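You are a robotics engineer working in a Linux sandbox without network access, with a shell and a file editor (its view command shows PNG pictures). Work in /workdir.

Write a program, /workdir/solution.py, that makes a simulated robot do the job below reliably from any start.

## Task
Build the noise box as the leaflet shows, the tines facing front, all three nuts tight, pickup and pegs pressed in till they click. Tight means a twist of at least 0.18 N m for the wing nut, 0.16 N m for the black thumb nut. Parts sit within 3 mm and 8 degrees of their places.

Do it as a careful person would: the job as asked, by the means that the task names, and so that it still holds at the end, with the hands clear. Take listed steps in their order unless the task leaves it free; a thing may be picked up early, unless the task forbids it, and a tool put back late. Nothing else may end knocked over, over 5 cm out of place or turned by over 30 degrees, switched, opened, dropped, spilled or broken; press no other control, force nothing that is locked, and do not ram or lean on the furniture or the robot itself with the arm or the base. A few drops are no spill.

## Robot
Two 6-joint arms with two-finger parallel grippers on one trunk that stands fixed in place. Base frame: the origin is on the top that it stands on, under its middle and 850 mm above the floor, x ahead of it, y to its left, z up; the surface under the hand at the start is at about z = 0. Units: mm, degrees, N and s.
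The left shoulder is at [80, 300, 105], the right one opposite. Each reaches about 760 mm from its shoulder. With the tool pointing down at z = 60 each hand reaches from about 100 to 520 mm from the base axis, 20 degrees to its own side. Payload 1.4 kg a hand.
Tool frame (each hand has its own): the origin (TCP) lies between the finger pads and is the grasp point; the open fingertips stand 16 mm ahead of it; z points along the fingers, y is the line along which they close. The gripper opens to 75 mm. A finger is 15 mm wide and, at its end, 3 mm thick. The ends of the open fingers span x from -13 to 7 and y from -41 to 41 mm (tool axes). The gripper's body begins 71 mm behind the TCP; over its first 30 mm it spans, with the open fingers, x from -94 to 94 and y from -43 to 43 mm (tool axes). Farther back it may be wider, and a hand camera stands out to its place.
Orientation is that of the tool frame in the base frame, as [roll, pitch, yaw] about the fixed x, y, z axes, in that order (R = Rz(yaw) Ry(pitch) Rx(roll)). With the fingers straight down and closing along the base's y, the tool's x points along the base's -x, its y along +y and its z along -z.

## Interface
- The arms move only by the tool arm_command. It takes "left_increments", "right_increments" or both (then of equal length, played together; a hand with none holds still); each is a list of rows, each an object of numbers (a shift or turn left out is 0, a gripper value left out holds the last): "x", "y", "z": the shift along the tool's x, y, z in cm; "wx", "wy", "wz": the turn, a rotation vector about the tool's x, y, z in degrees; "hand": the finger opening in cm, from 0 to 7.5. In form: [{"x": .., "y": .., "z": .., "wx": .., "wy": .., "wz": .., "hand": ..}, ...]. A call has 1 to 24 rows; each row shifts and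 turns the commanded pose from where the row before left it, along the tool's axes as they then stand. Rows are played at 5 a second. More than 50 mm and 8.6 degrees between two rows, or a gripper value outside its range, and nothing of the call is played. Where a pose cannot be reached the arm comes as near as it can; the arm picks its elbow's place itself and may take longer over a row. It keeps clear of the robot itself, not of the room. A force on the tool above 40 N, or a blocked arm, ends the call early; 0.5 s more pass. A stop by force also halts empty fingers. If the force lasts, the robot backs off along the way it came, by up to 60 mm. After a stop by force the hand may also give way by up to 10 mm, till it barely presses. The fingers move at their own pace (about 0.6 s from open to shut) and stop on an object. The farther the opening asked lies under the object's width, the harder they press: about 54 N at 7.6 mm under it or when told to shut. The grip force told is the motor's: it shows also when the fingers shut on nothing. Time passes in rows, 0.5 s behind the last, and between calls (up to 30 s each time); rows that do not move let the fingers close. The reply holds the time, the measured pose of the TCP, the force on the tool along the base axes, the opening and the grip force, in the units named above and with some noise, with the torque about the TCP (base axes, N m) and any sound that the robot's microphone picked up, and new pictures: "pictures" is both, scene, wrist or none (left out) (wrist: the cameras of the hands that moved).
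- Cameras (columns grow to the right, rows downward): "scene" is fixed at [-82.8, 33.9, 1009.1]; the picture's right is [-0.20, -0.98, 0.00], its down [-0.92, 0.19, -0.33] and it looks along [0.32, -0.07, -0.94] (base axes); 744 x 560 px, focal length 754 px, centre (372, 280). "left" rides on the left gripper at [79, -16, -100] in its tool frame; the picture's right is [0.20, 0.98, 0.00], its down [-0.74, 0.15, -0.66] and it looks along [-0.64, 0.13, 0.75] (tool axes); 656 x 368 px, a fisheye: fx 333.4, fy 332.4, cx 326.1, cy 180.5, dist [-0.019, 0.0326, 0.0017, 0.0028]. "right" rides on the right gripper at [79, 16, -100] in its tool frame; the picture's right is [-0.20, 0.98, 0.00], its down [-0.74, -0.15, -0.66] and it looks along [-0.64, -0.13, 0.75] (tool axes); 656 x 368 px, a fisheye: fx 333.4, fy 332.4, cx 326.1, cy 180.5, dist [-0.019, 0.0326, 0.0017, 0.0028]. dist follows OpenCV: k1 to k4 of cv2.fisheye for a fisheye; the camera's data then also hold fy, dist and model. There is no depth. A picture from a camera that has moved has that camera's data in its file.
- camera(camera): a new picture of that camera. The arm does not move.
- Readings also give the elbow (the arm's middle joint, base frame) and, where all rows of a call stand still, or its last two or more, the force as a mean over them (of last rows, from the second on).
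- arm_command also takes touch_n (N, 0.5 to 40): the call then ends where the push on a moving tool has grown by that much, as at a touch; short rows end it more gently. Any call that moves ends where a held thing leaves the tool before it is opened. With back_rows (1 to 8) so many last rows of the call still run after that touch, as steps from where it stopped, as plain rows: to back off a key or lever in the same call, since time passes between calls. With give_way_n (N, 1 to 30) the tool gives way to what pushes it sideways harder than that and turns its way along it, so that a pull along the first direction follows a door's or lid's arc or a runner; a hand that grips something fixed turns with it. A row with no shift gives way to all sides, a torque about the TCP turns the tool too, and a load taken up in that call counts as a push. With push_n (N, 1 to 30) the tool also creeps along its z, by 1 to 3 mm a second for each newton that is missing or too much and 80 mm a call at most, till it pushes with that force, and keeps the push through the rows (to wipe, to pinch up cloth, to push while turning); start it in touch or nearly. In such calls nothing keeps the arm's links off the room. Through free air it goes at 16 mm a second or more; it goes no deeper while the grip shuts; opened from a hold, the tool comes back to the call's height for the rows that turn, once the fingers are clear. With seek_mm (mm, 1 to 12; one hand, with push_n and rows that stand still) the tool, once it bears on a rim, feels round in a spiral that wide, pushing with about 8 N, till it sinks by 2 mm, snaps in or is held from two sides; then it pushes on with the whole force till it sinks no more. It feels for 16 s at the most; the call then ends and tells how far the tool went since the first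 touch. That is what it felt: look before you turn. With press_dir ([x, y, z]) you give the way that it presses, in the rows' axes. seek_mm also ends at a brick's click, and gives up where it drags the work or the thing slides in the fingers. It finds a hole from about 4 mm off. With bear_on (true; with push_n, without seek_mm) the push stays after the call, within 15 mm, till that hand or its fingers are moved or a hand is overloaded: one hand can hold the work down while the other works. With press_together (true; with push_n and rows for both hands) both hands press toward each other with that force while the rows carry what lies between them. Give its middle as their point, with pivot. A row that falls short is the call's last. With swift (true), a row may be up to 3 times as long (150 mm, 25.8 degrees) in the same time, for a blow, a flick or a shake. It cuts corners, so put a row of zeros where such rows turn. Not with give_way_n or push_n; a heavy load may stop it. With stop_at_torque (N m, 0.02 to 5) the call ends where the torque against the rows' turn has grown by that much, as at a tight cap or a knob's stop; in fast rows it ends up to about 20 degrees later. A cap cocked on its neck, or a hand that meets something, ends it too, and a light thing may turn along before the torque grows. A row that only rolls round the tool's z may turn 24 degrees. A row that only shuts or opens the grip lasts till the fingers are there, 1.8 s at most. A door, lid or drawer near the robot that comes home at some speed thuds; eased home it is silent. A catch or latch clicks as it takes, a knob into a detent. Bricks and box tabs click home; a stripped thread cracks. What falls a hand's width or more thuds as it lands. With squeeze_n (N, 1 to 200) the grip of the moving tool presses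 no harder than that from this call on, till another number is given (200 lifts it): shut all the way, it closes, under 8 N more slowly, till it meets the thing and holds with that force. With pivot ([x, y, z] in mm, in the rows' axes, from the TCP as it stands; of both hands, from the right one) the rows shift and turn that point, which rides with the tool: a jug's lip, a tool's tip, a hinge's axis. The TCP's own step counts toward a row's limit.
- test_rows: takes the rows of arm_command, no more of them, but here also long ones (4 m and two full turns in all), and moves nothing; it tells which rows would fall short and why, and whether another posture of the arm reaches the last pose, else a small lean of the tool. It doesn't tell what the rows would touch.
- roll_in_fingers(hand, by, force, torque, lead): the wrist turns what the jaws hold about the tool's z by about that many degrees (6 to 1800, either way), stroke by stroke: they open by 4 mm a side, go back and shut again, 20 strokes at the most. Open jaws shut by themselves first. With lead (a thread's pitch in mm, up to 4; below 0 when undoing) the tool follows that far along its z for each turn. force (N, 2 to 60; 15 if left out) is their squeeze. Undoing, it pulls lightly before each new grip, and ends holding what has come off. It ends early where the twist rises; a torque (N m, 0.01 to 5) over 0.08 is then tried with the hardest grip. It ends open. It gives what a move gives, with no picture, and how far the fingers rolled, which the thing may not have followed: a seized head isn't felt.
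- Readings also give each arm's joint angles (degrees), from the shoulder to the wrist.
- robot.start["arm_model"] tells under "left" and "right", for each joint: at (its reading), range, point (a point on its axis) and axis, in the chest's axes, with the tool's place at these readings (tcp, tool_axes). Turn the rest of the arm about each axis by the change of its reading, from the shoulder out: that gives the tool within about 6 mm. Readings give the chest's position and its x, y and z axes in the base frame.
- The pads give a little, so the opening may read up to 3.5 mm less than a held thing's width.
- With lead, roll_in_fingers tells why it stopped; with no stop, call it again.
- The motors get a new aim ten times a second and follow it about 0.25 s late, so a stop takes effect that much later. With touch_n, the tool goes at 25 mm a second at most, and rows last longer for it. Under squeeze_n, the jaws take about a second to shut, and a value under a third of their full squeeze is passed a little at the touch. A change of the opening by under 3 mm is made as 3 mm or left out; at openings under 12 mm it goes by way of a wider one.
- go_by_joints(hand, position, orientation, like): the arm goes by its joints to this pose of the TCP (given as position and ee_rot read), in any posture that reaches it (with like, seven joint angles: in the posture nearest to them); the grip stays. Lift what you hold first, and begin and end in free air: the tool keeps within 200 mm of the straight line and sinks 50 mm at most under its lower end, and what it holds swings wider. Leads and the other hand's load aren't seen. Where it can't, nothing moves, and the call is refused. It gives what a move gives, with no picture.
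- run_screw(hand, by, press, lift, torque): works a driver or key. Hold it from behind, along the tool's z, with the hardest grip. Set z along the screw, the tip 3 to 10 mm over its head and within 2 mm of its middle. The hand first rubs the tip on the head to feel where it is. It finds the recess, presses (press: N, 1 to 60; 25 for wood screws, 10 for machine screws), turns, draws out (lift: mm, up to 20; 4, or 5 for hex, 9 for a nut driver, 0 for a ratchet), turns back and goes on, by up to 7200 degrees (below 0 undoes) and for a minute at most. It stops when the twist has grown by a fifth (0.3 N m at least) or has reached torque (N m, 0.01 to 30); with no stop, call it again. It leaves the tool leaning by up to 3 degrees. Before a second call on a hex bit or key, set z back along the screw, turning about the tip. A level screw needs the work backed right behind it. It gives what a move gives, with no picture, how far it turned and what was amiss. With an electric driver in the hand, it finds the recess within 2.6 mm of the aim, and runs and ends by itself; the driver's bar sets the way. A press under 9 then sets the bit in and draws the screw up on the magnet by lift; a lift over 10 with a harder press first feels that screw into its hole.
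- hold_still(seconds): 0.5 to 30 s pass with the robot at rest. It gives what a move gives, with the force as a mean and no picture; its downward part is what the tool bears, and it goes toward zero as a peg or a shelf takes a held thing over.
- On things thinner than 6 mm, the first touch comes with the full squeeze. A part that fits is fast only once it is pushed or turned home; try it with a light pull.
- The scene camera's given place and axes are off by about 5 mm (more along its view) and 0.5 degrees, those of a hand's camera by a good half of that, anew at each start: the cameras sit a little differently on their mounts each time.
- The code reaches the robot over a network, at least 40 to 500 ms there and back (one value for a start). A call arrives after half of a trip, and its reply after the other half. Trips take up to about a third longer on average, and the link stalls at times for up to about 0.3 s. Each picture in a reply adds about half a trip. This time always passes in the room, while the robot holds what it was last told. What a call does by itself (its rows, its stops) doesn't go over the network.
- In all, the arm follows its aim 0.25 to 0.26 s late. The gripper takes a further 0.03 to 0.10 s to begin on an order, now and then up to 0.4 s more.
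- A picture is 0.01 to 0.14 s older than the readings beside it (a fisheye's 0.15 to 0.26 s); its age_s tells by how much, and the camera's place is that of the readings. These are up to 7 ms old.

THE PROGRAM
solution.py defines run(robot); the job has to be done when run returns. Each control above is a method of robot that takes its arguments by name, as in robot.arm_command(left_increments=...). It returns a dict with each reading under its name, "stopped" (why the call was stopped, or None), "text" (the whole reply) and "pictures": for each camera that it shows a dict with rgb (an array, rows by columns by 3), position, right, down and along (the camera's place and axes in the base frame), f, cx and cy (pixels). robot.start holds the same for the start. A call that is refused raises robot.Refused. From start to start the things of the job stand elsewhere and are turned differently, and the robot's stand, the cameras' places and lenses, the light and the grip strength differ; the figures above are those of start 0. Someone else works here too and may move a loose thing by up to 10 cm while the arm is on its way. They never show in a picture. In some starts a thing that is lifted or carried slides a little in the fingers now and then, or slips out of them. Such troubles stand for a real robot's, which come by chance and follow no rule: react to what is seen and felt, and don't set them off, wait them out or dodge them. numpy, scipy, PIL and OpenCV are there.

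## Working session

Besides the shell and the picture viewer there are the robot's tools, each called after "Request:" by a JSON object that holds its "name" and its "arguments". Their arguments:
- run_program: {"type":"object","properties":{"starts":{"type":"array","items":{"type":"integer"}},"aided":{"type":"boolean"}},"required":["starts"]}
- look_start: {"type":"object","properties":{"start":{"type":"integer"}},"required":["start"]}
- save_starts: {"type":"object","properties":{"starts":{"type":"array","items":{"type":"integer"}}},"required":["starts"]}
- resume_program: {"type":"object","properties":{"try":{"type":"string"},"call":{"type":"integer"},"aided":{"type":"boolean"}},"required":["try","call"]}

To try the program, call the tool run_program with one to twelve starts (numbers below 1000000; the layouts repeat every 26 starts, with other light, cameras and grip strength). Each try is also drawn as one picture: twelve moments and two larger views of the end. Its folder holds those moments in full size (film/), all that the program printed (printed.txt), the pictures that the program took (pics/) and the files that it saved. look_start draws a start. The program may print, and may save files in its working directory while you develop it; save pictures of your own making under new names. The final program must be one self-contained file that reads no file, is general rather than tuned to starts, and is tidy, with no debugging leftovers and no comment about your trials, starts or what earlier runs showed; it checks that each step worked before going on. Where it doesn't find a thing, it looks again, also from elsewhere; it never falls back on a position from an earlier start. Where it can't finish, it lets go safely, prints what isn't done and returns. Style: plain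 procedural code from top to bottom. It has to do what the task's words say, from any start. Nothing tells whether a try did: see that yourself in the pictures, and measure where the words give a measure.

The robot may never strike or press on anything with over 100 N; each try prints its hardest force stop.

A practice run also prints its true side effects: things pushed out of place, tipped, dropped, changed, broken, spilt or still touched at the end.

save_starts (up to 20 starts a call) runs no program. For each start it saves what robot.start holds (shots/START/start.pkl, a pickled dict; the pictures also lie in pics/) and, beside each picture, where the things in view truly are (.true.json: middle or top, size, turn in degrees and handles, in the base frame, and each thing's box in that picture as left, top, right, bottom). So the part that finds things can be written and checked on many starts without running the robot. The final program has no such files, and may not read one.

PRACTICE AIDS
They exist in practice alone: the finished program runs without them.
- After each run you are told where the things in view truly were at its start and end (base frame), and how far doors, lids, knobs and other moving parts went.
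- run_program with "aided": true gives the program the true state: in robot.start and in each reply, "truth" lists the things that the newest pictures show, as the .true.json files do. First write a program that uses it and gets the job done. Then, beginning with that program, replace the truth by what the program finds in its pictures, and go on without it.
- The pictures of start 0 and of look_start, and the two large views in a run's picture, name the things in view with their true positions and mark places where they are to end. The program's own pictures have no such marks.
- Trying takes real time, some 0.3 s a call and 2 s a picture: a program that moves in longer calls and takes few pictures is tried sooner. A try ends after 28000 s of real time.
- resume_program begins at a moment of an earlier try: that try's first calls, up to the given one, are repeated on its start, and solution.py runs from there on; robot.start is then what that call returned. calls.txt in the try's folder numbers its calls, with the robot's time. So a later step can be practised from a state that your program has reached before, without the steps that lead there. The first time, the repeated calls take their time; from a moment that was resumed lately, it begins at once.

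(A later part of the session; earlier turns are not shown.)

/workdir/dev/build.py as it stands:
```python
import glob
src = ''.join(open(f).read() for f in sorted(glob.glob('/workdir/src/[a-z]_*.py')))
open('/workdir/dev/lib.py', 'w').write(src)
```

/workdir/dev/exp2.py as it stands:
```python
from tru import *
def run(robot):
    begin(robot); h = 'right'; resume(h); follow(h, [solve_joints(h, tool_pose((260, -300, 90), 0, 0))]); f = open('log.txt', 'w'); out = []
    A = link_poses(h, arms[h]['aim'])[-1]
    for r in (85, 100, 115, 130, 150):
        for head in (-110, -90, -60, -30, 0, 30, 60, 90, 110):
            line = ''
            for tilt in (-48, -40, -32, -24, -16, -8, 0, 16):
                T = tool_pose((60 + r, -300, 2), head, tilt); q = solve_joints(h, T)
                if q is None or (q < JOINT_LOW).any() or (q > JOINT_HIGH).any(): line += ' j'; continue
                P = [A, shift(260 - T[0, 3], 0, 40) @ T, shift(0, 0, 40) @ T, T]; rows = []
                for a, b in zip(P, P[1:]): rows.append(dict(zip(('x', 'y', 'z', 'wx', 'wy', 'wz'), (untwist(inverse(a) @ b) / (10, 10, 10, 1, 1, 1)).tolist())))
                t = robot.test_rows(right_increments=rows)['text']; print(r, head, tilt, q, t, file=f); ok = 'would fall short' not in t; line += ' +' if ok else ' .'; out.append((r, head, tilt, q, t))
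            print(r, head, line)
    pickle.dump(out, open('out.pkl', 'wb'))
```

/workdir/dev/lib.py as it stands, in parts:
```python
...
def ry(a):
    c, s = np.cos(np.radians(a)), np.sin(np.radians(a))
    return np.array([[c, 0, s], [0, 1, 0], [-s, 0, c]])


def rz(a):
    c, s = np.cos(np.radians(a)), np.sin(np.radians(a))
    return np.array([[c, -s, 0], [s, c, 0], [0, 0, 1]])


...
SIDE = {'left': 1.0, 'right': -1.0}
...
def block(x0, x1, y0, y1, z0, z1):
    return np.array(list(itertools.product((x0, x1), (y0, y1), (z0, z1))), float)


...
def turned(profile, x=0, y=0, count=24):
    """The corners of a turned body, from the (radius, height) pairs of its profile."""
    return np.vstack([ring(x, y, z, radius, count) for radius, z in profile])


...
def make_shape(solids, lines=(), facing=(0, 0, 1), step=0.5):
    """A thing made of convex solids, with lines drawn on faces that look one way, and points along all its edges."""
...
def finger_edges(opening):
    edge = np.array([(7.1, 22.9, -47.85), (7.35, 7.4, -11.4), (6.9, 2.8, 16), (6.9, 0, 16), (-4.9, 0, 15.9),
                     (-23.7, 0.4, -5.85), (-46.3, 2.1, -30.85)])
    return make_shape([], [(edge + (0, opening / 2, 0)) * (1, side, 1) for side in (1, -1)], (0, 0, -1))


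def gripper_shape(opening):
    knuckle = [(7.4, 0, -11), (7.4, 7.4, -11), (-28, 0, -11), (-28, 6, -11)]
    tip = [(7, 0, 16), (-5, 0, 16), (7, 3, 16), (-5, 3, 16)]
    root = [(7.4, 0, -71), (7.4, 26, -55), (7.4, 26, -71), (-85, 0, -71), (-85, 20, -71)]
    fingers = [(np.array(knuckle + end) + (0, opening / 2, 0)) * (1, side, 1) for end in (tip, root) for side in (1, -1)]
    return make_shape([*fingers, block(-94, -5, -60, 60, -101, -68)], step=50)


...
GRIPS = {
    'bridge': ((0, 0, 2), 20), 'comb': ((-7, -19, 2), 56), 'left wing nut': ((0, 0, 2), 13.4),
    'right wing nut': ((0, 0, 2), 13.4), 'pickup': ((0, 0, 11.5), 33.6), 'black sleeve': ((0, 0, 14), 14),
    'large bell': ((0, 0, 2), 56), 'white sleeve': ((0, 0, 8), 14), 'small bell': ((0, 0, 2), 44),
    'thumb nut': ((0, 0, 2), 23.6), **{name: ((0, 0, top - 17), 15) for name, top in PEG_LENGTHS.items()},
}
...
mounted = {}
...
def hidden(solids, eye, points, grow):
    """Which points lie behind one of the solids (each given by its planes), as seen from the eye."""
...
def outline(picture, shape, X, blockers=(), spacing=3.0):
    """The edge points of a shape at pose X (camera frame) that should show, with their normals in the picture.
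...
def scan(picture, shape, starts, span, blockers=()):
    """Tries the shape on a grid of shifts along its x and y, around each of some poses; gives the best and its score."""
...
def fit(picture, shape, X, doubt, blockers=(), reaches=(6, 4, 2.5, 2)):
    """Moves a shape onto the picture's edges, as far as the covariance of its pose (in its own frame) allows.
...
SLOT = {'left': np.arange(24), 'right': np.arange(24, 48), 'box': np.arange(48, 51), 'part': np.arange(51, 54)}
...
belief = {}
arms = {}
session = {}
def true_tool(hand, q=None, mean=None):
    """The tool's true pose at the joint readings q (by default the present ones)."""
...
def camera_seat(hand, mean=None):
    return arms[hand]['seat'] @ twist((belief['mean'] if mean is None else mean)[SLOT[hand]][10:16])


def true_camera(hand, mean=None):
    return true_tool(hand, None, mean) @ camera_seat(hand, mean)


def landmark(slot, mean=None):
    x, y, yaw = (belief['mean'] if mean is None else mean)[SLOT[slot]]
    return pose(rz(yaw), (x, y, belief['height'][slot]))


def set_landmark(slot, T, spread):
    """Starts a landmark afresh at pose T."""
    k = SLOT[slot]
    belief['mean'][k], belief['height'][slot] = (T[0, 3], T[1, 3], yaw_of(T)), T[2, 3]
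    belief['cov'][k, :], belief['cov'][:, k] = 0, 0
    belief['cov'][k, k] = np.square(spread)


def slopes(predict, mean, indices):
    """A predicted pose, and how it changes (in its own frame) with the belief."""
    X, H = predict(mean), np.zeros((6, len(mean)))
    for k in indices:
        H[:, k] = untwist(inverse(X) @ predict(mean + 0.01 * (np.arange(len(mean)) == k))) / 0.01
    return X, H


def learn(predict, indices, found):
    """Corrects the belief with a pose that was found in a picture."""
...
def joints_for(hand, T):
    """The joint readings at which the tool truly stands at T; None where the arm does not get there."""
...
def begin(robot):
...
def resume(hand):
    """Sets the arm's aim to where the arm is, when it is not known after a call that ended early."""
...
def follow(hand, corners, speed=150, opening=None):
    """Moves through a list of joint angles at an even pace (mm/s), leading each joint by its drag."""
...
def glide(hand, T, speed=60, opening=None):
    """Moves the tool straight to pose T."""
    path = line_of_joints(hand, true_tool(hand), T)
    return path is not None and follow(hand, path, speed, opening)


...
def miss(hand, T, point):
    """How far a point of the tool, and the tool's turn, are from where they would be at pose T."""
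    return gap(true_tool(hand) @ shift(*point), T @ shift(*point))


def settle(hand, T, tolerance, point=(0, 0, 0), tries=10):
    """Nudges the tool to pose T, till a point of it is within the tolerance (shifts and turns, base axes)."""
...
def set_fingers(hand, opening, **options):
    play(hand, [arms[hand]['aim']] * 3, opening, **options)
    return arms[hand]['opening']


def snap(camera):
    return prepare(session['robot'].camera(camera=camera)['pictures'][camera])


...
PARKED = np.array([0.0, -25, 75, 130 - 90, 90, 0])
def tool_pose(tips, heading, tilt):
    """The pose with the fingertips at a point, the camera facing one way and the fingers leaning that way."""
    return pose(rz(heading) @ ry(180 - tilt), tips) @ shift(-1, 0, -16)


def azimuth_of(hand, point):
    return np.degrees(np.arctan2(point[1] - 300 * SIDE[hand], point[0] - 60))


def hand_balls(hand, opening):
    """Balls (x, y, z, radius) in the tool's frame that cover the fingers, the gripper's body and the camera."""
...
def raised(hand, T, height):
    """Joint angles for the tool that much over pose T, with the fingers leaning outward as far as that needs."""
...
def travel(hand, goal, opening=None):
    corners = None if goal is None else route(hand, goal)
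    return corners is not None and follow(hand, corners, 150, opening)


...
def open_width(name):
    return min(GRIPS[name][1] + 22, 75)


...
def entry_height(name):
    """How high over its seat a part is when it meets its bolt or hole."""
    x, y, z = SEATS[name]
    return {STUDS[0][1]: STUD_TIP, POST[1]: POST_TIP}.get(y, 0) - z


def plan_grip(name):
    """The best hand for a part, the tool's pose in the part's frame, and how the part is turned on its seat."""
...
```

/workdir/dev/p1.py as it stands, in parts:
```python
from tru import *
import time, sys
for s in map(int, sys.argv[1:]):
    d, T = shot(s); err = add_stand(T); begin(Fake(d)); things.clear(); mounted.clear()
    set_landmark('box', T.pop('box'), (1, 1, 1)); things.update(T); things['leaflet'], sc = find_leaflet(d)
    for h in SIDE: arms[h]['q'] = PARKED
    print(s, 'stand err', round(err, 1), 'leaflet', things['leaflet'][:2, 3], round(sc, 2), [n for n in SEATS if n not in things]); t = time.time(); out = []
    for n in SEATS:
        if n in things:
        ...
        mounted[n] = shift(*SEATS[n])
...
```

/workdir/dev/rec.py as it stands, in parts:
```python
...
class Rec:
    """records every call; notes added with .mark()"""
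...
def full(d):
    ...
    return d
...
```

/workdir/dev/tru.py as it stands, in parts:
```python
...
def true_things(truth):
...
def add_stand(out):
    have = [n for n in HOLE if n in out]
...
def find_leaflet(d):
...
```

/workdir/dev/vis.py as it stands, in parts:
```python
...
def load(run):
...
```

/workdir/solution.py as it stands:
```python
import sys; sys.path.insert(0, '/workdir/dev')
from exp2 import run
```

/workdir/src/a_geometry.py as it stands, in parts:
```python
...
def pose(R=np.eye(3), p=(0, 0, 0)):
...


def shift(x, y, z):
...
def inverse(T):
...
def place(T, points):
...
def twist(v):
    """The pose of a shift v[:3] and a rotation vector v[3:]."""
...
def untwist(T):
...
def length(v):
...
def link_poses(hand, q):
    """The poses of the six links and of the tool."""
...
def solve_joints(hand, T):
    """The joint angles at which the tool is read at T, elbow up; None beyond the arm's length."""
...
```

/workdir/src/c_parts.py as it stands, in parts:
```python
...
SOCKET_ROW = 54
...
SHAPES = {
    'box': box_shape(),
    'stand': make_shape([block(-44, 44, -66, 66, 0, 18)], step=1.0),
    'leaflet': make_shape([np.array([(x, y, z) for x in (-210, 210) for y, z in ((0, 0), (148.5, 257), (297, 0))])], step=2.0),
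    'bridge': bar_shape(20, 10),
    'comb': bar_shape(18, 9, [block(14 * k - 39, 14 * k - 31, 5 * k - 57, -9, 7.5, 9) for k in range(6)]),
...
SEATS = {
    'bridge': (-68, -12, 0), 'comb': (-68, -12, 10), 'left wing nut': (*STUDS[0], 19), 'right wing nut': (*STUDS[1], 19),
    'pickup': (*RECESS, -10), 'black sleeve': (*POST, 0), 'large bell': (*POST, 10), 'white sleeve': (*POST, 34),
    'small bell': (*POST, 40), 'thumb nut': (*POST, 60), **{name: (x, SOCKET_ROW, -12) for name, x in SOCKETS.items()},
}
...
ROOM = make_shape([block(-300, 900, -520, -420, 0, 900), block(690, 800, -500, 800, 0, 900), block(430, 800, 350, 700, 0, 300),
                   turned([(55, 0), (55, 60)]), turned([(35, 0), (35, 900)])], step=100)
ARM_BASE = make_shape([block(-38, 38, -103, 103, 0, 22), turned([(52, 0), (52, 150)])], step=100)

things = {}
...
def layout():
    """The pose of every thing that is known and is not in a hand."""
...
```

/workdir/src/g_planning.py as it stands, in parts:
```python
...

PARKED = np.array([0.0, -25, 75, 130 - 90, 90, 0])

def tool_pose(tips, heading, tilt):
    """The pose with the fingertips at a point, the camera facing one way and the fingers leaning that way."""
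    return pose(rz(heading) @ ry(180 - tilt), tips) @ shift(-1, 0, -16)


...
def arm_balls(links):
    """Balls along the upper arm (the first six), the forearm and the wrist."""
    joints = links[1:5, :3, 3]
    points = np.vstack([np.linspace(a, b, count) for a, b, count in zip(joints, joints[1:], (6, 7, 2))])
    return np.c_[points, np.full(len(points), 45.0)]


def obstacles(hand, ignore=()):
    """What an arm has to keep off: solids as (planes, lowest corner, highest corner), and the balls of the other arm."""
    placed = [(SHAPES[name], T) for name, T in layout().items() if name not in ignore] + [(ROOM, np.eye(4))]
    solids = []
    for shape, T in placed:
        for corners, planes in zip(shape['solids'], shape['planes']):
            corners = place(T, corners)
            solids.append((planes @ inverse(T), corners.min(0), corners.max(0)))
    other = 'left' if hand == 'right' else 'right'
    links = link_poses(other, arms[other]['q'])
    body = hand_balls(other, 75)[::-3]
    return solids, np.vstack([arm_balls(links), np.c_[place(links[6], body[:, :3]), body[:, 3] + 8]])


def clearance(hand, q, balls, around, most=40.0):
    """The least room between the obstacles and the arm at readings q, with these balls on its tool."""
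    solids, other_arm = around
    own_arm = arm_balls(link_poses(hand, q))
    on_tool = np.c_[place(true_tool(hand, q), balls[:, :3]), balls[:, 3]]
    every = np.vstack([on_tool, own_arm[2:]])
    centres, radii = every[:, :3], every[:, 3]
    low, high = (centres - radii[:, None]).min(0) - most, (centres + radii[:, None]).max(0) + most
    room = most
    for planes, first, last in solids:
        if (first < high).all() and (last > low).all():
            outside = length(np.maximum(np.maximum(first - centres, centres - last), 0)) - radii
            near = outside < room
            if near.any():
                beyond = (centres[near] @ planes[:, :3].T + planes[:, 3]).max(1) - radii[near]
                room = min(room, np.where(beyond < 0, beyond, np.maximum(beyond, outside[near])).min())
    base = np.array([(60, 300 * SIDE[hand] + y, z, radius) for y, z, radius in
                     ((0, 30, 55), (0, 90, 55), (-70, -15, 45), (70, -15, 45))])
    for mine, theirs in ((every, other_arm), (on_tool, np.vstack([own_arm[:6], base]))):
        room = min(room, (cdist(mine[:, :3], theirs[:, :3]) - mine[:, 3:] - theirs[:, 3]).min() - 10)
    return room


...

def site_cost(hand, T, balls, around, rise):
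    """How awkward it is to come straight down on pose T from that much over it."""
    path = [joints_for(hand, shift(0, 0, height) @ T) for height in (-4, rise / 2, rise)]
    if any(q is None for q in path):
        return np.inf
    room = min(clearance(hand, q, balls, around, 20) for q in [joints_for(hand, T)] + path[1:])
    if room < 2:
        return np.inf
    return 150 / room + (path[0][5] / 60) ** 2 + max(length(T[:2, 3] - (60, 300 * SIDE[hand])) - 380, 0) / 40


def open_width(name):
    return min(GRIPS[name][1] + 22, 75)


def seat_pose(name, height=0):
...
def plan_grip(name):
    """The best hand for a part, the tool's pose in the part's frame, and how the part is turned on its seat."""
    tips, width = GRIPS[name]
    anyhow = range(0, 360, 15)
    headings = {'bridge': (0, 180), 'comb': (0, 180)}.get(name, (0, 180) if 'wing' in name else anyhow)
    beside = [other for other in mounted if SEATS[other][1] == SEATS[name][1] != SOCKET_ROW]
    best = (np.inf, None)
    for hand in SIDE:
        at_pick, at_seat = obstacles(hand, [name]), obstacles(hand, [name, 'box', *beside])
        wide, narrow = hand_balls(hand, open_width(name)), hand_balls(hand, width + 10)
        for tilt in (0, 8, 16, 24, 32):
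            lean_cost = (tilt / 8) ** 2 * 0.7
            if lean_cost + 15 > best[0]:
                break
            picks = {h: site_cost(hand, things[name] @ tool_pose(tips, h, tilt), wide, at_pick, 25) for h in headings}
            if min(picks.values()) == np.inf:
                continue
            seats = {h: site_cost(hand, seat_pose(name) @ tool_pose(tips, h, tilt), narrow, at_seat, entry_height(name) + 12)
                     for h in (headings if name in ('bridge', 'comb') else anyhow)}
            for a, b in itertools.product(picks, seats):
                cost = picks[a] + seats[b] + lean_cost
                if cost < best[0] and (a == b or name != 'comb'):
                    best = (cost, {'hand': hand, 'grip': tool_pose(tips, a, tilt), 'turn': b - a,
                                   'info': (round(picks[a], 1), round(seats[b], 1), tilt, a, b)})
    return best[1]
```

View /workdir/v/a.png

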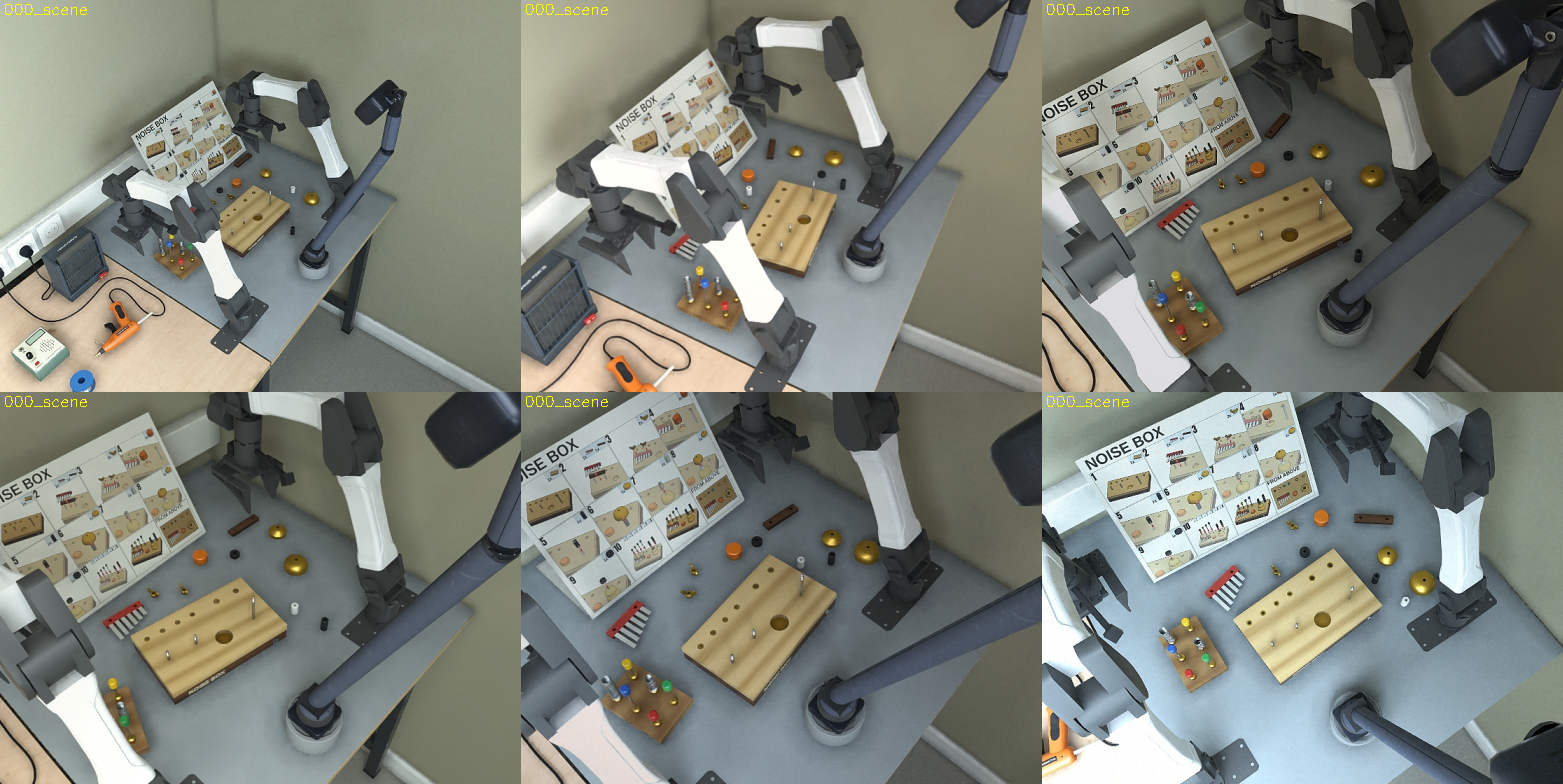

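```bash
cd /workdir/dev; cat > p3.py <<'EOF'
from tru import *
D = [d for d in pickle.load(open('../runs/013_start0/out.pkl', 'rb')) if 'at its end' not in d[4]]; h = 'right'
y = np.array(['would fall short' not in d[4] for d in D]); print(len(D), y.sum())
B = hand_balls(h, 75); F = B[B[:, 3] == 0]; body = B[(B[:, 3] == 16) | (B[:, 3] == 40)]; cam = B[-1:]; br = B[B[:, 3] == 24]
def seg(P, a, b):
    t = np.clip((P - a) @ (b - a) / ((b - a) @ (b - a)), 0, 1); return length(P - a - t[:, None] * (b - a))
X = []
for r, head, tilt, q, t in D:
    row = []
    for dz in (0, 20, 40):
        T = shift(0, 0, dz) @ tool_pose((60 + r, -300, 2), head, tilt); L = link_poses(h, solve_joints(h, T)); o = []
        for G in (F, body, cam, br):
            P = place(T, G[:, :3])
            o += [(seg(P, np.array([60, -300, 0.]), np.array([60, -300, 60.])) - G[:, 3]).min(), (length(P - L[1, :3, 3]) - G[:, 3]).min(), (seg(P, L[1, :3, 3], L[2, :3, 3]) - G[:, 3]).min()]
        row.append(o)
    X.append(np.min(row, 0))
X = np.array(X); print('least when ok  (fingers, body, camera, bracket) x (column, shoulder, upper arm)\n', X[y].min(0).reshape(4, 3))
m = (X - X[y].min(0)).min(1); print('failing but inside the ok limits', np.sort(m[~y])[::-1][:40])
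for k in np.flatnonzero(~y & (m > 2)): print(D[k][:3], round(m[k], 1), (X[k] - X[y].min(0)).argmin(), D[k][4][28:110])
EOF
python3 p3.py
```

```text
345 158
least when ok  (fingers, body, camera, bracket) x (column, shoulder, upper arm)
 [[49.71 46.77 46.77]
 [86.62 58.59 58.59]
 [63.46 39.69 31.51]
 [77.52 45.23 44.4 ]]
failing but inside the ok limits [ 9.93  7.22  5.58  0.    0.   -0.52 -0.83 -1.02 -1.68 -2.11 -2.92 -3.19 -3.19 -3.75 -3.84 -3.84 -3.87 -4.44 -4.44 -4.46 -4.46 -4.61 -4.8  -4.8  -5.49 -5.61 -6.09 -6.6  -6.6  -6.68 -7.24 -7.5  -7.59
 -7.59 -7.89 -7.89 -8.01 -8.06 -9.53 -9.53]
(100, 60, -32) 7.2 8  row 3 (row 3: the arm would meet the robot's body; short by 13.0 mm and 0.0 degre
(100, 60, -24) 5.6 8  row 3 (row 3: the arm would meet the robot's body; short by 21.0 mm and 0.0 degre
(130, 30, -16) 9.9 8  row 3 (row 3: the arm would meet the robot's body; short by 5.0 mm and 0.0 degree
```

```bash
cd /workdir; python3 - <<'EOF'
import re
s = open('src/g_planning.py').read()
s = s.replace("""    return pose(rz(heading) @ ry(180 - tilt), tips) @ shift(-1, 0, -16)
""", """    return shift(0, 0, abs(tilt) / 10) @ pose(rz(heading) @ ry(180 - tilt), tips) @ shift(-1, 0, -16)
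""")
s = s.replace("PARKED = np.array([0.0, -25, 75, 130 - 90, 90, 0])", "PARKED = np.array([0.0, -25, 80, 75, 90, 0])")
s = s.replace("""    return np.c_[points, np.full(len(points), 45.0)]
""", """    return np.c_[points, np.repeat([38.0, 45.0], (6, 9))]
""")
a, b = s.index('def obstacles'), s.index('def clearance')
s = s[:a] + '''def obstacles(hand, name=None, tips=None):
    """What an arm has to keep off: solids as (planes, lowest corner, highest corner), and the balls of the other arm.

    Leaves out a part, and all that lies lower than the fingertips or right between them."""
    solids = []
    for shape, T in [(SHAPES[other], T) for other, T in layout().items() if other != name] + [(ROOM, np.eye(4))]:
        for corners, planes in zip(shape['solids'], shape['planes']):
            corners, planes = place(T, corners), planes @ inverse(T)
            if tips is None or (corners[:, 2].max() > tips[2] and not hidden([planes], tips, tips[None] - (0, 0, 9), 1)):
                solids.append((planes, corners.min(0), corners.max(0)))
    other = 'left' if hand == 'right' else 'right'
    links = link_poses(other, arms[other]['q'])
    body = hand_balls(other, 75)[::-3]
    return solids, np.vstack([arm_balls(links), np.c_[place(links[6], body[:, :3]), body[:, 3] + 8]]) + (0, 0, 0, 15)


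''' + s[b:]
s = s.replace("""                     ((0, 30, 55), (0, 90, 55), (-70, -15, 45), (70, -15, 45))])""", """                     ((0, 25, 45), (0, 60, 45), (-70, -25, 45), (70, -25, 45))])""")
s = s.replace("theirs[:, 3]).min() - 10)", "theirs[:, 3]).min())")
a, b = s.index('def site_cost'), s.index('def open_width')
s = s[:a] + '''def site_cost(hand, T, balls, around, rise):
    """How awkward it is to come straight down on pose T from that much over it."""
    path = [joints_for(hand, shift(0, 0, height) @ T) for height in (-4, 0, rise / 2, rise)]
    if any(q is None for q in path):
        return np.inf
    room = min(clearance(hand, q, balls, around, 20) for q in path[1:])
    if room < 1:
        return np.inf
    return 150 / room + (path[0][5] / 60) ** 2 + max(length(T[:2, 3] - (60, 300 * SIDE[hand])) - 380, 0) / 40


''' + s[b:]
s = s.replace("""    beside = [other for other in mounted if SEATS[other][1] == SEATS[name][1] != SOCKET_ROW]
""", "")
s = s.replace("at_pick, at_seat = obstacles(hand, [name]), obstacles(hand, [name, 'box', *beside])", "at_pick, at_seat = (obstacles(hand, name, place(T, tips)) for T in (things[name], seat_pose(name)))")
s = s.replace("(0, 8, 16, 24, 32):", "(0, 8, -8, 16, -16, 24, -24, 32, -32):")
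open('src/g_planning.py', 'w').write(s)
s = open('src/c_parts.py').read()
s = s.replace("ARM_BASE = make_shape([block(-38, 38, -103, 103, 0, 22), turned([(52, 0), (52, 150)])], step=100)\n", "")
open('src/c_parts.py', 'w').write(s)
EOF
python3 dev/build.py; cd dev; sed -i "s/out.append(f\"{n\[:7\]}:{P\['hand'\]\[0\] + str(\[float(x) for x in P\['info'\]\[:3\]\]) if P else None}\")/out.append(f\"{n}:{P['hand'][0] + str([float(x) for x in P['info'][:3]]) if P else None}\") if not P or max(P['info'][:2]) > 13 or abs(P['info'][2]) > 20 else 0/" p1.py
(python3 p1.py $(seq 0 12) > p1a.txt & python3 p1.py $(seq 13 25) > p1b.txt; wait); cat p1a.txt p1b.txt | grep -v '^ *\[' | sed 's/stand err [0-9.]* //' | paste - - 
```

```text
0 leaflet [453.33  26.67] 0.78 []	   bridge:r[28.3,26.2,24.0] red peg:l[18.0,8.3,-24.0] 14.3
1 leaflet [450.   -86.67] 0.61 []	   comb:l[18.9,8.6,0.0] 13.6
2 leaflet [ 558.58 -178.58] 0.37 []	   red peg:l[13.4,8.0,-8.0] long spring:l[7.5,10.5,24.0] 13.5
3 leaflet [470.   -46.67] 0.65 []	   red peg:l[18.3,8.1,-16.0] 12.5
4 leaflet [ 480. -110.] 0.42 []	   red peg:l[14.0,7.9,-16.0] 10.5
5 leaflet [512.11  40.47] 0.61 []	   bridge:r[21.3,9.0,16.0] red peg:l[13.4,8.5,-32.0] long spring:l[7.5,10.2,24.0] 14.6
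6 leaflet [530.  50.] 0.68 []	   red peg:l[13.8,8.7,-24.0] 12.4
7 leaflet [464.01 -57.38] 0.54 []	   red peg:l[13.7,7.5,-8.0] 12.7
8 leaflet [467.52  85.77] 0.6 []	   red peg:l[19.6,8.1,-24.0] long spring:l[7.5,9.8,24.0] 12.9
9 leaflet [446.67 110.  ] 0.48 []	   comb:l[20.3,9.1,8.0] left wing nut:r[15.8,7.9,16.0] right wing nut:r[26.6,7.5,0.0] red peg:l[13.3,8.7,-32.0] long spring:l[7.5,10.1,24.0] 17.6
10 leaflet [476.67 -46.67] 0.52 []	   red peg:l[15.7,7.9,-16.0] 11.2
11 leaflet [483.33 -76.67] 0.66 []	   large bell:r[35.6,7.9,-8.0] red peg:l[14.2,8.5,-32.0] 14.0
12 leaflet [513.33  73.33] 0.63 []	   red peg:l[22.0,8.4,-24.0] long spring:l[7.5,10.0,24.0] 11.9
13 leaflet [463.33 -10.  ] 0.73 []	   red peg:l[22.8,8.5,-24.0] 14.1
14 leaflet [476.67  70.  ] 0.58 []	   red peg:l[18.1,7.8,-16.0] 13.9
15 leaflet [513.33 133.33] 0.53 []	   left wing nut:r[13.1,9.0,8.0] red peg:l[19.9,8.8,-24.0] long spring:l[7.6,10.8,24.0] 14.6
16 leaflet [504.75 -97.5 ] 0.6 []	   comb:l[23.6,10.3,-8.0] red peg:l[13.4,8.4,-32.0] long spring:l[7.5,10.0,24.0] 14.3
17 leaflet [470. -40.] 0.6 []	   red peg:l[13.5,8.6,-32.0] long spring:l[7.5,9.8,24.0] 13.4
18 leaflet [473.33 -40.  ] 0.62 []	   bridge:r[20.2,8.7,16.0] red peg:l[20.2,8.3,-24.0] 13.2
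19 leaflet [517.89 -23.48] 0.52 []	   long spring:l[7.5,9.8,24.0] 11.7
20 leaflet [506.67 -56.67] 0.65 []	   bridge:r[10.3,26.4,24.0] red peg:l[13.5,7.8,-8.0] long spring:l[7.5,10.7,24.0] 14.3
21 leaflet [480.   -53.33] 0.52 []	   large bell:r[13.8,7.8,-8.0] red peg:l[18.9,8.2,-24.0] long spring:l[7.5,10.0,24.0] 14.1
22 leaflet [463.33  -0.  ] 0.63 []	   red peg:l[20.0,8.2,-24.0] 11.4
23 leaflet [478.04 -38.19] 0.5 []	   red peg:l[14.8,7.9,-16.0] 12.6
24 leaflet [528.4  -32.94] 0.61 []	   right wing nut:r[34.8,7.5,0.0] red peg:l[20.0,8.8,-24.0] 13.1
25 leaflet [472.08 -24.52] 0.61 []	   red peg:l[14.6,8.2,-16.0] long spring:l[7.5,10.1,24.0] 13.5
```

```bash
cd /workdir; cat > src/h_seeing.py <<'EOF'
# ---------------------------------------------------------------- looking

def in_the_way(hand, name):
    """The shapes that may hide a thing from a hand's camera, with their poses in the camera's frame."""
    view, seat, load = inverse(true_camera(hand)), inverse(camera_seat(hand)), arms[hand]['load']
    blockers = [(gripper_shape(arms[hand]['opening']), seat)]
    if load and load['name'] != name:
        blockers.append((SHAPES[load['name']], seat @ load['pose']))
    return blockers + [(SHAPES[other], view @ T) for other, T in layout().items() if other not in (name, 'leaflet')]


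def blur(information, spread):
    """What is left of an information matrix when the measurement has a further error of this spread."""
    return np.linalg.solve(np.eye(6) + information @ np.diag(np.square(spread)), information)


def see_fingers(hand, picture):
    """Learns from the fingers' edges how the camera sits on the hand."""
    shape, seat = finger_edges(arms[hand]['opening']), SLOT[hand][10:16]

    def predict(mean):
        return inverse(camera_seat(hand, mean))
    X, H = slopes(predict, belief['mean'], seat)
    X = scan(picture, shape, [shift(0, 0, depth) @ X for depth in (-8, -4, 0, 4, 8)], 7)[0]
    found = fit(picture, shape, X, H @ belief['cov'] @ H.T + np.diag([1, 1, 1, 0.1, 0.1, 0.1]) ** 2)
    if found['share'] > 0.6:
        learn(predict, seat, found)
    return found['share'] > 0.6


def see(hand, picture, name):
    """Finds the box, or the part that is the landmark, near where it is expected and learns from it."""
    slot = 'box' if name == 'box' else 'part'
    shape, blockers, indices = SHAPES[name], in_the_way(hand, name), np.r_[SLOT[hand], SLOT[slot]]

    def predict(mean):
        return inverse(true_camera(hand, mean)) @ landmark(slot, mean)
    X, H = slopes(predict, belief['mean'], indices)
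    doubt = H @ belief['cov'] @ H.T
    spread, reaches = np.sqrt(np.diag(doubt)), (6, 4, 2.5, 2)
    if len(outline(picture, shape, X, blockers)['points']) < (150 if slot == 'box' else 20):
        return False
    if spread[:3].max() > 1.5:
        turns = np.arange(-2, 3) * spread[5] if spread[5] > 1 else [0]
        depths = (0, -15, 15) if spread[2] > 6 else [0]
        X = scan(picture, shape, [X @ pose(rz(turn), (0, 0, z)) for turn in turns for z in depths],
                 min(3 * spread[:2].max() + 2, 40), blockers)[0]
        reaches = (12, 9) + reaches if spread[2] > 3 else reaches
    found = fit(picture, shape, X, 4 * doubt + np.diag([0.5, 0.5, 0.5, 0.2, 0.2, 0.2]) ** 2, blockers, reaches)
    if found['share'] < 0.45:
        return False
    found['information'] = blur(found['information'], (0.1, 0.1, 0.15, 0.05, 0.05, 0.05) if slot == 'box' else
                                (0.15, 0.15, 1.5, 3, 3, 0.5))
    learn(predict, indices, found)
    return True


def see_load(hand, picture, spread):
    """Finds the held part anew; it may have slid by this spread along its own axes."""
    load, seat = arms[hand]['load'], camera_seat(hand)
    shape, blockers = SHAPES[load['name']], in_the_way(hand, load['name'])
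    X = inverse(seat) @ load['pose']
    found = fit(picture, shape, X, np.diag(np.square(spread)), blockers)
    if found['share'] > 0.45:
        load['pose'] = seat @ found['pose']
    return found['share'] > 0.45


EOF
cat > src/i_steps.py <<'EOF'
# ---------------------------------------------------------------- the steps

FINE = np.array([0.4, 0.4, 0.8, 1.2, 1.2, 1.2])


def need(done, complaint):
    if not done:
        raise RuntimeError(complaint)


def park(hand):
    if np.abs(arms[hand]['q'] - PARKED).max() > 5:
        need(travel(hand, PARKED), f'the {hand} arm found no way to its rest')


def calibrate(hand):
    """Shows the fingers and the box to a hand's camera from several places."""
    side = SIDE[hand]
    for k, (x, y, z, turn) in enumerate(((-40, 30, 170, 0), (-40, 30, 170, 0), (-90, 0, 150, 45), (-10, 50, 130, -45),
                                         (-70, 40, 115, 0))):
        tips = place(landmark('box'), (x * side, y, z))
        travel(hand, raised(hand, tool_pose(tips, azimuth_of(hand, tips) + turn * side, 0), 0)) if k != 1 else None
        if k < 3:
            set_fingers(hand, 50 if k == 1 else 75)
        picture = snap(hand)
        if k < 2:
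            see_fingers(hand, picture)
        see(hand, picture, 'box')


def look_at_part(hand, name):
    picture = snap(hand)
    see(hand, picture, 'box')
    seen = see(hand, picture, name)
    things[name] = landmark('part')
    return seen


def pick(name):
    plan = plan_grip(name)
    need(plan, f'no room to take the {name}')
    hand, grip = plan['hand'], plan['grip']
    park('left' if hand == 'right' else 'right')
    need(travel(hand, raised(hand, things[name] @ grip, 55), open_width(name)), f'no way to the {name}')
    set_landmark('part', things[name], (4, 4, 0.01 if name not in ('bridge', 'comb') and 'wing' not in name else 4))
    need(look_at_part(hand, name), f'the {name} is not seen')
    follow(hand, [joints_for(hand, shift(0, 0, 22) @ things[name] @ grip)], 80)
    look_at_part(hand, name)
    glide(hand, shift(0, 0, 2) @ things[name] @ grip)
    look_at_part(hand, name)
    settle(hand, things[name] @ grip, (0.7, 0.7, 0.8, 1.2, 1.2, 1.5))
    look_at_part(hand, name)
    settle(hand, things[name] @ grip, (0.8, 0.8, 0.9, 1.4, 1.4, 1.8))
    set_fingers(hand, 0)
    see(hand, snap(hand), 'box')
    tips = shift(1, 0, 16)
    offset = untwist(inverse(true_tool(hand) @ tips) @ things.pop(name) @ grip @ tips) * (1, 0, 1, 0, 1, 0)
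    arms[hand]['load'] = {'name': name, 'pose': tips @ twist(offset) @ inverse(grip @ tips), 'turn': plan['turn']}
    glide(hand, shift(0, 0, 22) @ true_tool(hand))
    see_load(hand, snap(hand), (1, 1, 0.5, 0.5, 0.5, 1))
    return hand


def tool_over_seat(hand, height):
    load = arms[hand]['load']
    return seat_pose(load['name'], height) @ pose(rz(load['turn'])) @ inverse(load['pose'])


def load_in_box(hand):
    return inverse(landmark('box')) @ true_tool(hand) @ arms[hand]['load']['pose']


def look_at_seat(hand):
    picture = snap(hand)
    see(hand, picture, 'box')
    return see_load(hand, picture, (0.3, 0.3, 0.2, 0.2, 0.2, 0.3))


def thread_on(hand):
    """Brings the held part onto its bolt or into its hole."""
    load = arms[hand]['load']
    name, entry = load['name'], entry_height(load['name'])
    tolerance = FINE * (1, 1, 1, 1, 1, 0.6 if name in ('bridge', 'comb') else 4)
    need(travel(hand, joints_for(hand, tool_over_seat(hand, entry + 12))), f'no way for the {name} to its place')
    look_at_seat(hand)
    for attempt in range(3):
        for height in (4, 2):
            settle(hand, tool_over_seat(hand, entry + height), tolerance * (1 + 0.3 * (height - 2)), load['pose'][:3, 3])
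            look_at_seat(hand)
        settle(hand, tool_over_seat(hand, entry + 1.5), tolerance, load['pose'][:3, 3])
        settle(hand, tool_over_seat(hand, entry - 3), tolerance, load['pose'][:3, 3], 2)
        look_at_seat(hand)
        settle(hand, tool_over_seat(hand, entry - 7), tolerance, load['pose'][:3, 3], 2)
        look_at_seat(hand)
        if load_in_box(hand)[2, 3] - SEATS[name][2] < entry - 2.5:
            return True
    return False


def let_go(hand):
    name = arms[hand]['load']['name']
    mounted[name] = load_in_box(hand)
    set_fingers(hand, GRIPS[name][1] + 12)
    arms[hand]['load'] = None
    look = snap(hand)
    see(hand, look, 'box')
    follow(hand, [raised(hand, true_tool(hand), 15), raised(hand, true_tool(hand), 45)], 80)


EOF
python3 dev/build.py
cat > dev/dbg.py <<'EOF'
"""wraps lib functions for logging"""
from tru import *
from rec import Rec
import sys, time, traceback
LOG = {}
def log(*a):
    print(f"[{LOG['R'].n} {session['reply']['time_s']:.0f}s]", *a, file=LOG['f']); LOG['f'].flush()
def wrap_fn(name, after):
    f = getattr(lib, name)
    def g(*a, **k):
        n = LOG['R'].n; r = f(*a, **k); after(r, LOG['R'].n - n, *a, **k); return r
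    setattr(lib, name, g)
def fmt(v): return '[' + ' '.join(f'{x:.1f}' for x in np.ravel(v)) + ']'
def hook(robot):
    R = Rec(robot); LOG.update(R=R, f=open('log.txt', 'w'), fits=open('fits.pkl', 'wb'), last=None)
    def a_fit(r, n, picture, shape, X, doubt, blockers=(), reaches=None):
        name = next((k for k, s in SHAPES.items() if s is shape), 'fingers'); LOG['last'] = (r, untwist(inverse(X) @ r['pose']))
        h = LOG.get('cam')
        pickle.dump(dict(name=name, n=R.n, cam=h, pose=r['pose'], start=X, share=r['share'], pixels=r['edge']['pixels'], residual=r.get('residual'), k=LOG.get('k' + str(h)), grow=r.get('grow'),
                         C=true_camera(h) if h in SIDE else None, seat=camera_seat(h) if h in SIDE else None, opening=arms[h]['opening'] if h in SIDE else None, held=bool(h in SIDE and arms[h]['load']), layout=layout()), LOG['fits']); LOG['fits'].flush()
    wrap_fn('fit', a_fit)
    def a_snap(r, n, cam): LOG['cam'] = cam; LOG['k' + cam] = LOG.get('k' + cam, 0) + 1; LOG['last'] = None
    wrap_fn('snap', a_snap)
    def a_see(r, n, hand, picture, name, *a, **k):
        if LOG['last']: F, d = LOG['last']; log('  see', name, r, f"{F['share']:.2f}", F['count'], fmt(d), f"grow {F.get('grow', 0):.2f}")
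        LOG['last'] = None
    wrap_fn('see', a_see)
    def a_load(r, n, hand, *a, **k):
        F, d = LOG['last']; L = arms[hand]['load']; X = lib.load_in_box(hand)
        log('  load', r, f"{F['share']:.2f}", F['count'], fmt(d), 'rel seat', fmt(untwist(inverse(shift(*SEATS[L['name']]) @ pose(rz(L['turn']))) @ X)), 'open', arms[hand]['opening'], 'F', fmt(session['reply'][hand + '_wrist_force']))
    wrap_fn('see_load', a_load)
    wrap_fn('settle', lambda r, n, hand, T, tol, point=(0, 0, 0), *a, **k: log(' settle', r, n, fmt(miss(hand, T, point))))
    wrap_fn('glide', lambda r, n, hand, T, *a, **k: log(' glide', r, fmt(miss(hand, T, (0, 0, 0)))))
    wrap_fn('travel', lambda r, n, hand, q, *a, **k: log(' travel', hand, r, fmt(miss(hand, true_tool(hand, q), (0, 0, 0))) if q is not None else None))
    wrap_fn('plan_grip', lambda r, n, name, *a, **k: log('PLAN', name, r and (r['hand'], [float(x) for x in r['info']])))
    def a_note(r, n, reply):
        for l in reply.get('text', '').split('\n'):
            if 'sound' in l.lower() or 'hear' in l.lower() or 'microphone' in l.lower(): log('SOUND', l)
        if reply.get('stopped'): log('STOP', reply['stopped'])
    wrap_fn('note', a_note)
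    return R
def truth_now(robot):
    return robot.camera(camera='scene').get('truth')
def start_true(robot, R):
    begin(R); T = true_things(robot.start['truth']); add_stand(T)
    set_landmark('box', T.pop('box'), (4, 4, 1.5)); things.update(T); things['leaflet'] = find_leaflet(robot.start)[0]
    for h in SIDE: resume(h)
EOF
cat > dev/exp3.py <<'EOF'
from dbg import *
def run(robot):
    R = hook(robot); start_true(robot, R)
    for h in SIDE: lib.calibrate(h); lib.park(h)
    for name in ('bridge', 'comb', 'left wing nut'):
        hand = lib.pick(name); ok = lib.thread_on(hand); log('threaded', ok)
        if 'wing' in name: break
        lib.glide(hand, lib.tool_over_seat(hand, -3), 30); lib.look_at_seat(hand); lib.let_go(hand); lib.see(hand, lib.snap(hand), 'box')
EOF
printf "import sys; sys.path.insert(0, '/workdir/dev')\nfrom exp3 import run\n" > solution.py
```

```text
(no output)
```

Request:
{"name": "run_program", "arguments": {"starts": [3,7], "aided": true}}

```text
start 3: the program crashed; ended at 145 s after 90 calls; force stops 0; side effects: none; picture: runs/014_start3/film.png
truly, at the start (base frame, mm): noise box body middle [232.0, 4.0, 55.0], turned -98.0 degrees; walnut bridge middle [408.0, -264.0, 5.0], turned -112.0 degrees; tine comb middle [404.0, 125.0, 5.0], turned -71.0 degrees; long black sleeve middle [89.0, -121.0, 15.0], turned -70.0 degrees; large bell middle [217.0, -316.0, 12.0], turned -125.0 degrees; short white sleeve middle [231.0, -246.0, 11.0], turned -97.0 degrees; small bell middle [339.0, -266.0, 10.0], turned -88.0 degrees; wing nut middle [417.0, 24.0, 9.0], turned -34.0 degrees; wing nut middle [402.0, -62.0, 9.0], turned 11.0 degrees; orange pickup middle [409.0, -145.0, 11.0], turned -88.0 degrees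; black thumb nut middle [363.0, -166.0, 5.0], turned -82.0 degrees; short spring peg middle [239.0, 231.0, 36.0], turned -86.0 degrees; long spring peg middle [279.0, 277.0, 50.0], turned -86.0 degrees; red tone peg middle [192.0, 272.0, 35.0], turned -86.0 degrees; yellow tone peg middle [282.0, 233.0, 43.0], turned -86.0 degrees; green tone peg middle [195.0, 228.0, 51.0], turned -86.0 degrees
truly, at the end (base frame, mm): noise box body middle [232.0, 4.0, 55.0], turned -98.0 degrees; walnut bridge middle [230.0, 72.0, 48.0], turned -99.0 degrees; tine comb middle [404.0, 125.0, 5.0], turned -71.0 degrees; long black sleeve middle [89.0, -121.0, 15.0], turned -70.0 degrees; large bell middle [217.0, -316.0, 12.0], turned -125.0 degrees; short white sleeve middle [231.0, -246.0, 11.0], turned -97.0 degrees; small bell middle [339.0, -266.0, 10.0], turned -88.0 degrees; wing nut middle [417.0, 24.0, 9.0], turned -34.0 degrees; wing nut middle [402.0, -62.0, 9.0], turned 11.0 degrees; orange pickup middle [409.0, -145.0, 11.0], turned -88.0 degrees; short spring peg middle [239.0, 231.0, 36.0], turned -86.0 degrees; long spring peg middle [279.0, 277.0, 50.0], turned -86.0 degrees; red tone peg middle [192.0, 272.0, 35.0], turned -86.0 degrees; yellow tone peg middle [282.0, 233.0, 43.0], turned -86.0 degrees; green tone peg middle [195.0, 228.0, 51.0], turned -86.0 degrees; blue tone peg middle [236.0, 274.0, 59.0], turned -86.0 degrees
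Traceback (most recent call last):
  File "/workdir/dev/exp3.py", line 6, in run
    hand = lib.pick(name); ok = lib.thread_on(hand); log('threaded', ok)
  File "/workdir/dev/lib.py", line 963, in pick
    need(plan, f'no room to take the {name}')
    ~~~~^^^^^^^^^^^^^^^^^^^^^^^^^^^^^^^^^^^^^
  File "/workdir/dev/lib.py", line 930, in need
    raise RuntimeError(complaint)
RuntimeError: no room to take the comb

start 7: the program ran to its end; ended at 326 s after 185 calls; force stops 0; side effects: nb wing1 is still touched; picture: runs/014_start7/film.png
truly, at the start (base frame, mm): noise box body middle [197.0, -7.0, 55.0], turned -74.0 degrees; walnut bridge middle [348.0, -293.0, 5.0], turned -89.0 degrees; tine comb middle [392.0, 127.0, 5.0], turned -92.0 degrees; long black sleeve middle [215.0, -191.0, 15.0], turned -107.0 degrees; large bell middle [195.0, -314.0, 12.0], turned -93.0 degrees; short white sleeve middle [201.0, -231.0, 11.0], turned -113.0 degrees; small bell middle [284.0, -350.0, 10.0], turned -115.0 degrees; wing nut middle [387.0, -11.0, 9.0], turned 15.0 degrees; wing nut middle [380.0, -104.0, 9.0], turned -18.0 degrees; orange pickup middle [392.0, -161.0, 11.0], turned -81.0 degrees; black thumb nut middle [297.0, -251.0, 5.0], turned -84.0 degrees; short spring peg middle [305.0, 227.0, 36.0], turned -89.0 degrees; long spring peg middle [348.0, 272.0, 50.0], turned -89.0 degrees; red tone peg middle [260.0, 270.0, 35.0], turned -89.0 degrees; yellow tone peg middle [349.0, 228.0, 43.0], turned -89.0 degrees; green tone peg middle [261.0, 226.0, 51.0], turned -89.0 degrees
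truly, at the end (base frame, mm): noise box body middle [197.0, -7.0, 55.0], turned -74.0 degrees; walnut bridge middle [167.0, 56.0, 48.0], turned 106.0 degrees; tine comb middle [144.0, 49.0, 58.0], turned -74.0 degrees; large bell middle [195.0, -314.0, 12.0], turned -93.0 degrees; small bell middle [284.0, -350.0, 10.0], turned -115.0 degrees; wing nut middle [159.0, 84.0, 76.0], turned 78.0 degrees; wing nut middle [380.0, -104.0, 9.0], turned -18.0 degrees; orange pickup middle [392.0, -161.0, 11.0], turned -81.0 degrees; black thumb nut middle [297.0, -251.0, 5.0], turned -84.0 degrees; short spring peg middle [305.0, 227.0, 36.0], turned -89.0 degrees; long spring peg middle [348.0, 272.0, 50.0], turned -89.0 degrees; red tone peg middle [260.0, 270.0, 35.0], turned -89.0 degrees; yellow tone peg middle [349.0, 228.0, 43.0], turned -89.0 degrees; green tone peg middle [261.0, 226.0, 51.0], turned -89.0 degrees; blue tone peg middle [304.0, 271.0, 59.0], turned -89.0 degrees; wooden peg rack middle [304.0, 249.0, 9.0], turned -89.0 degrees
```

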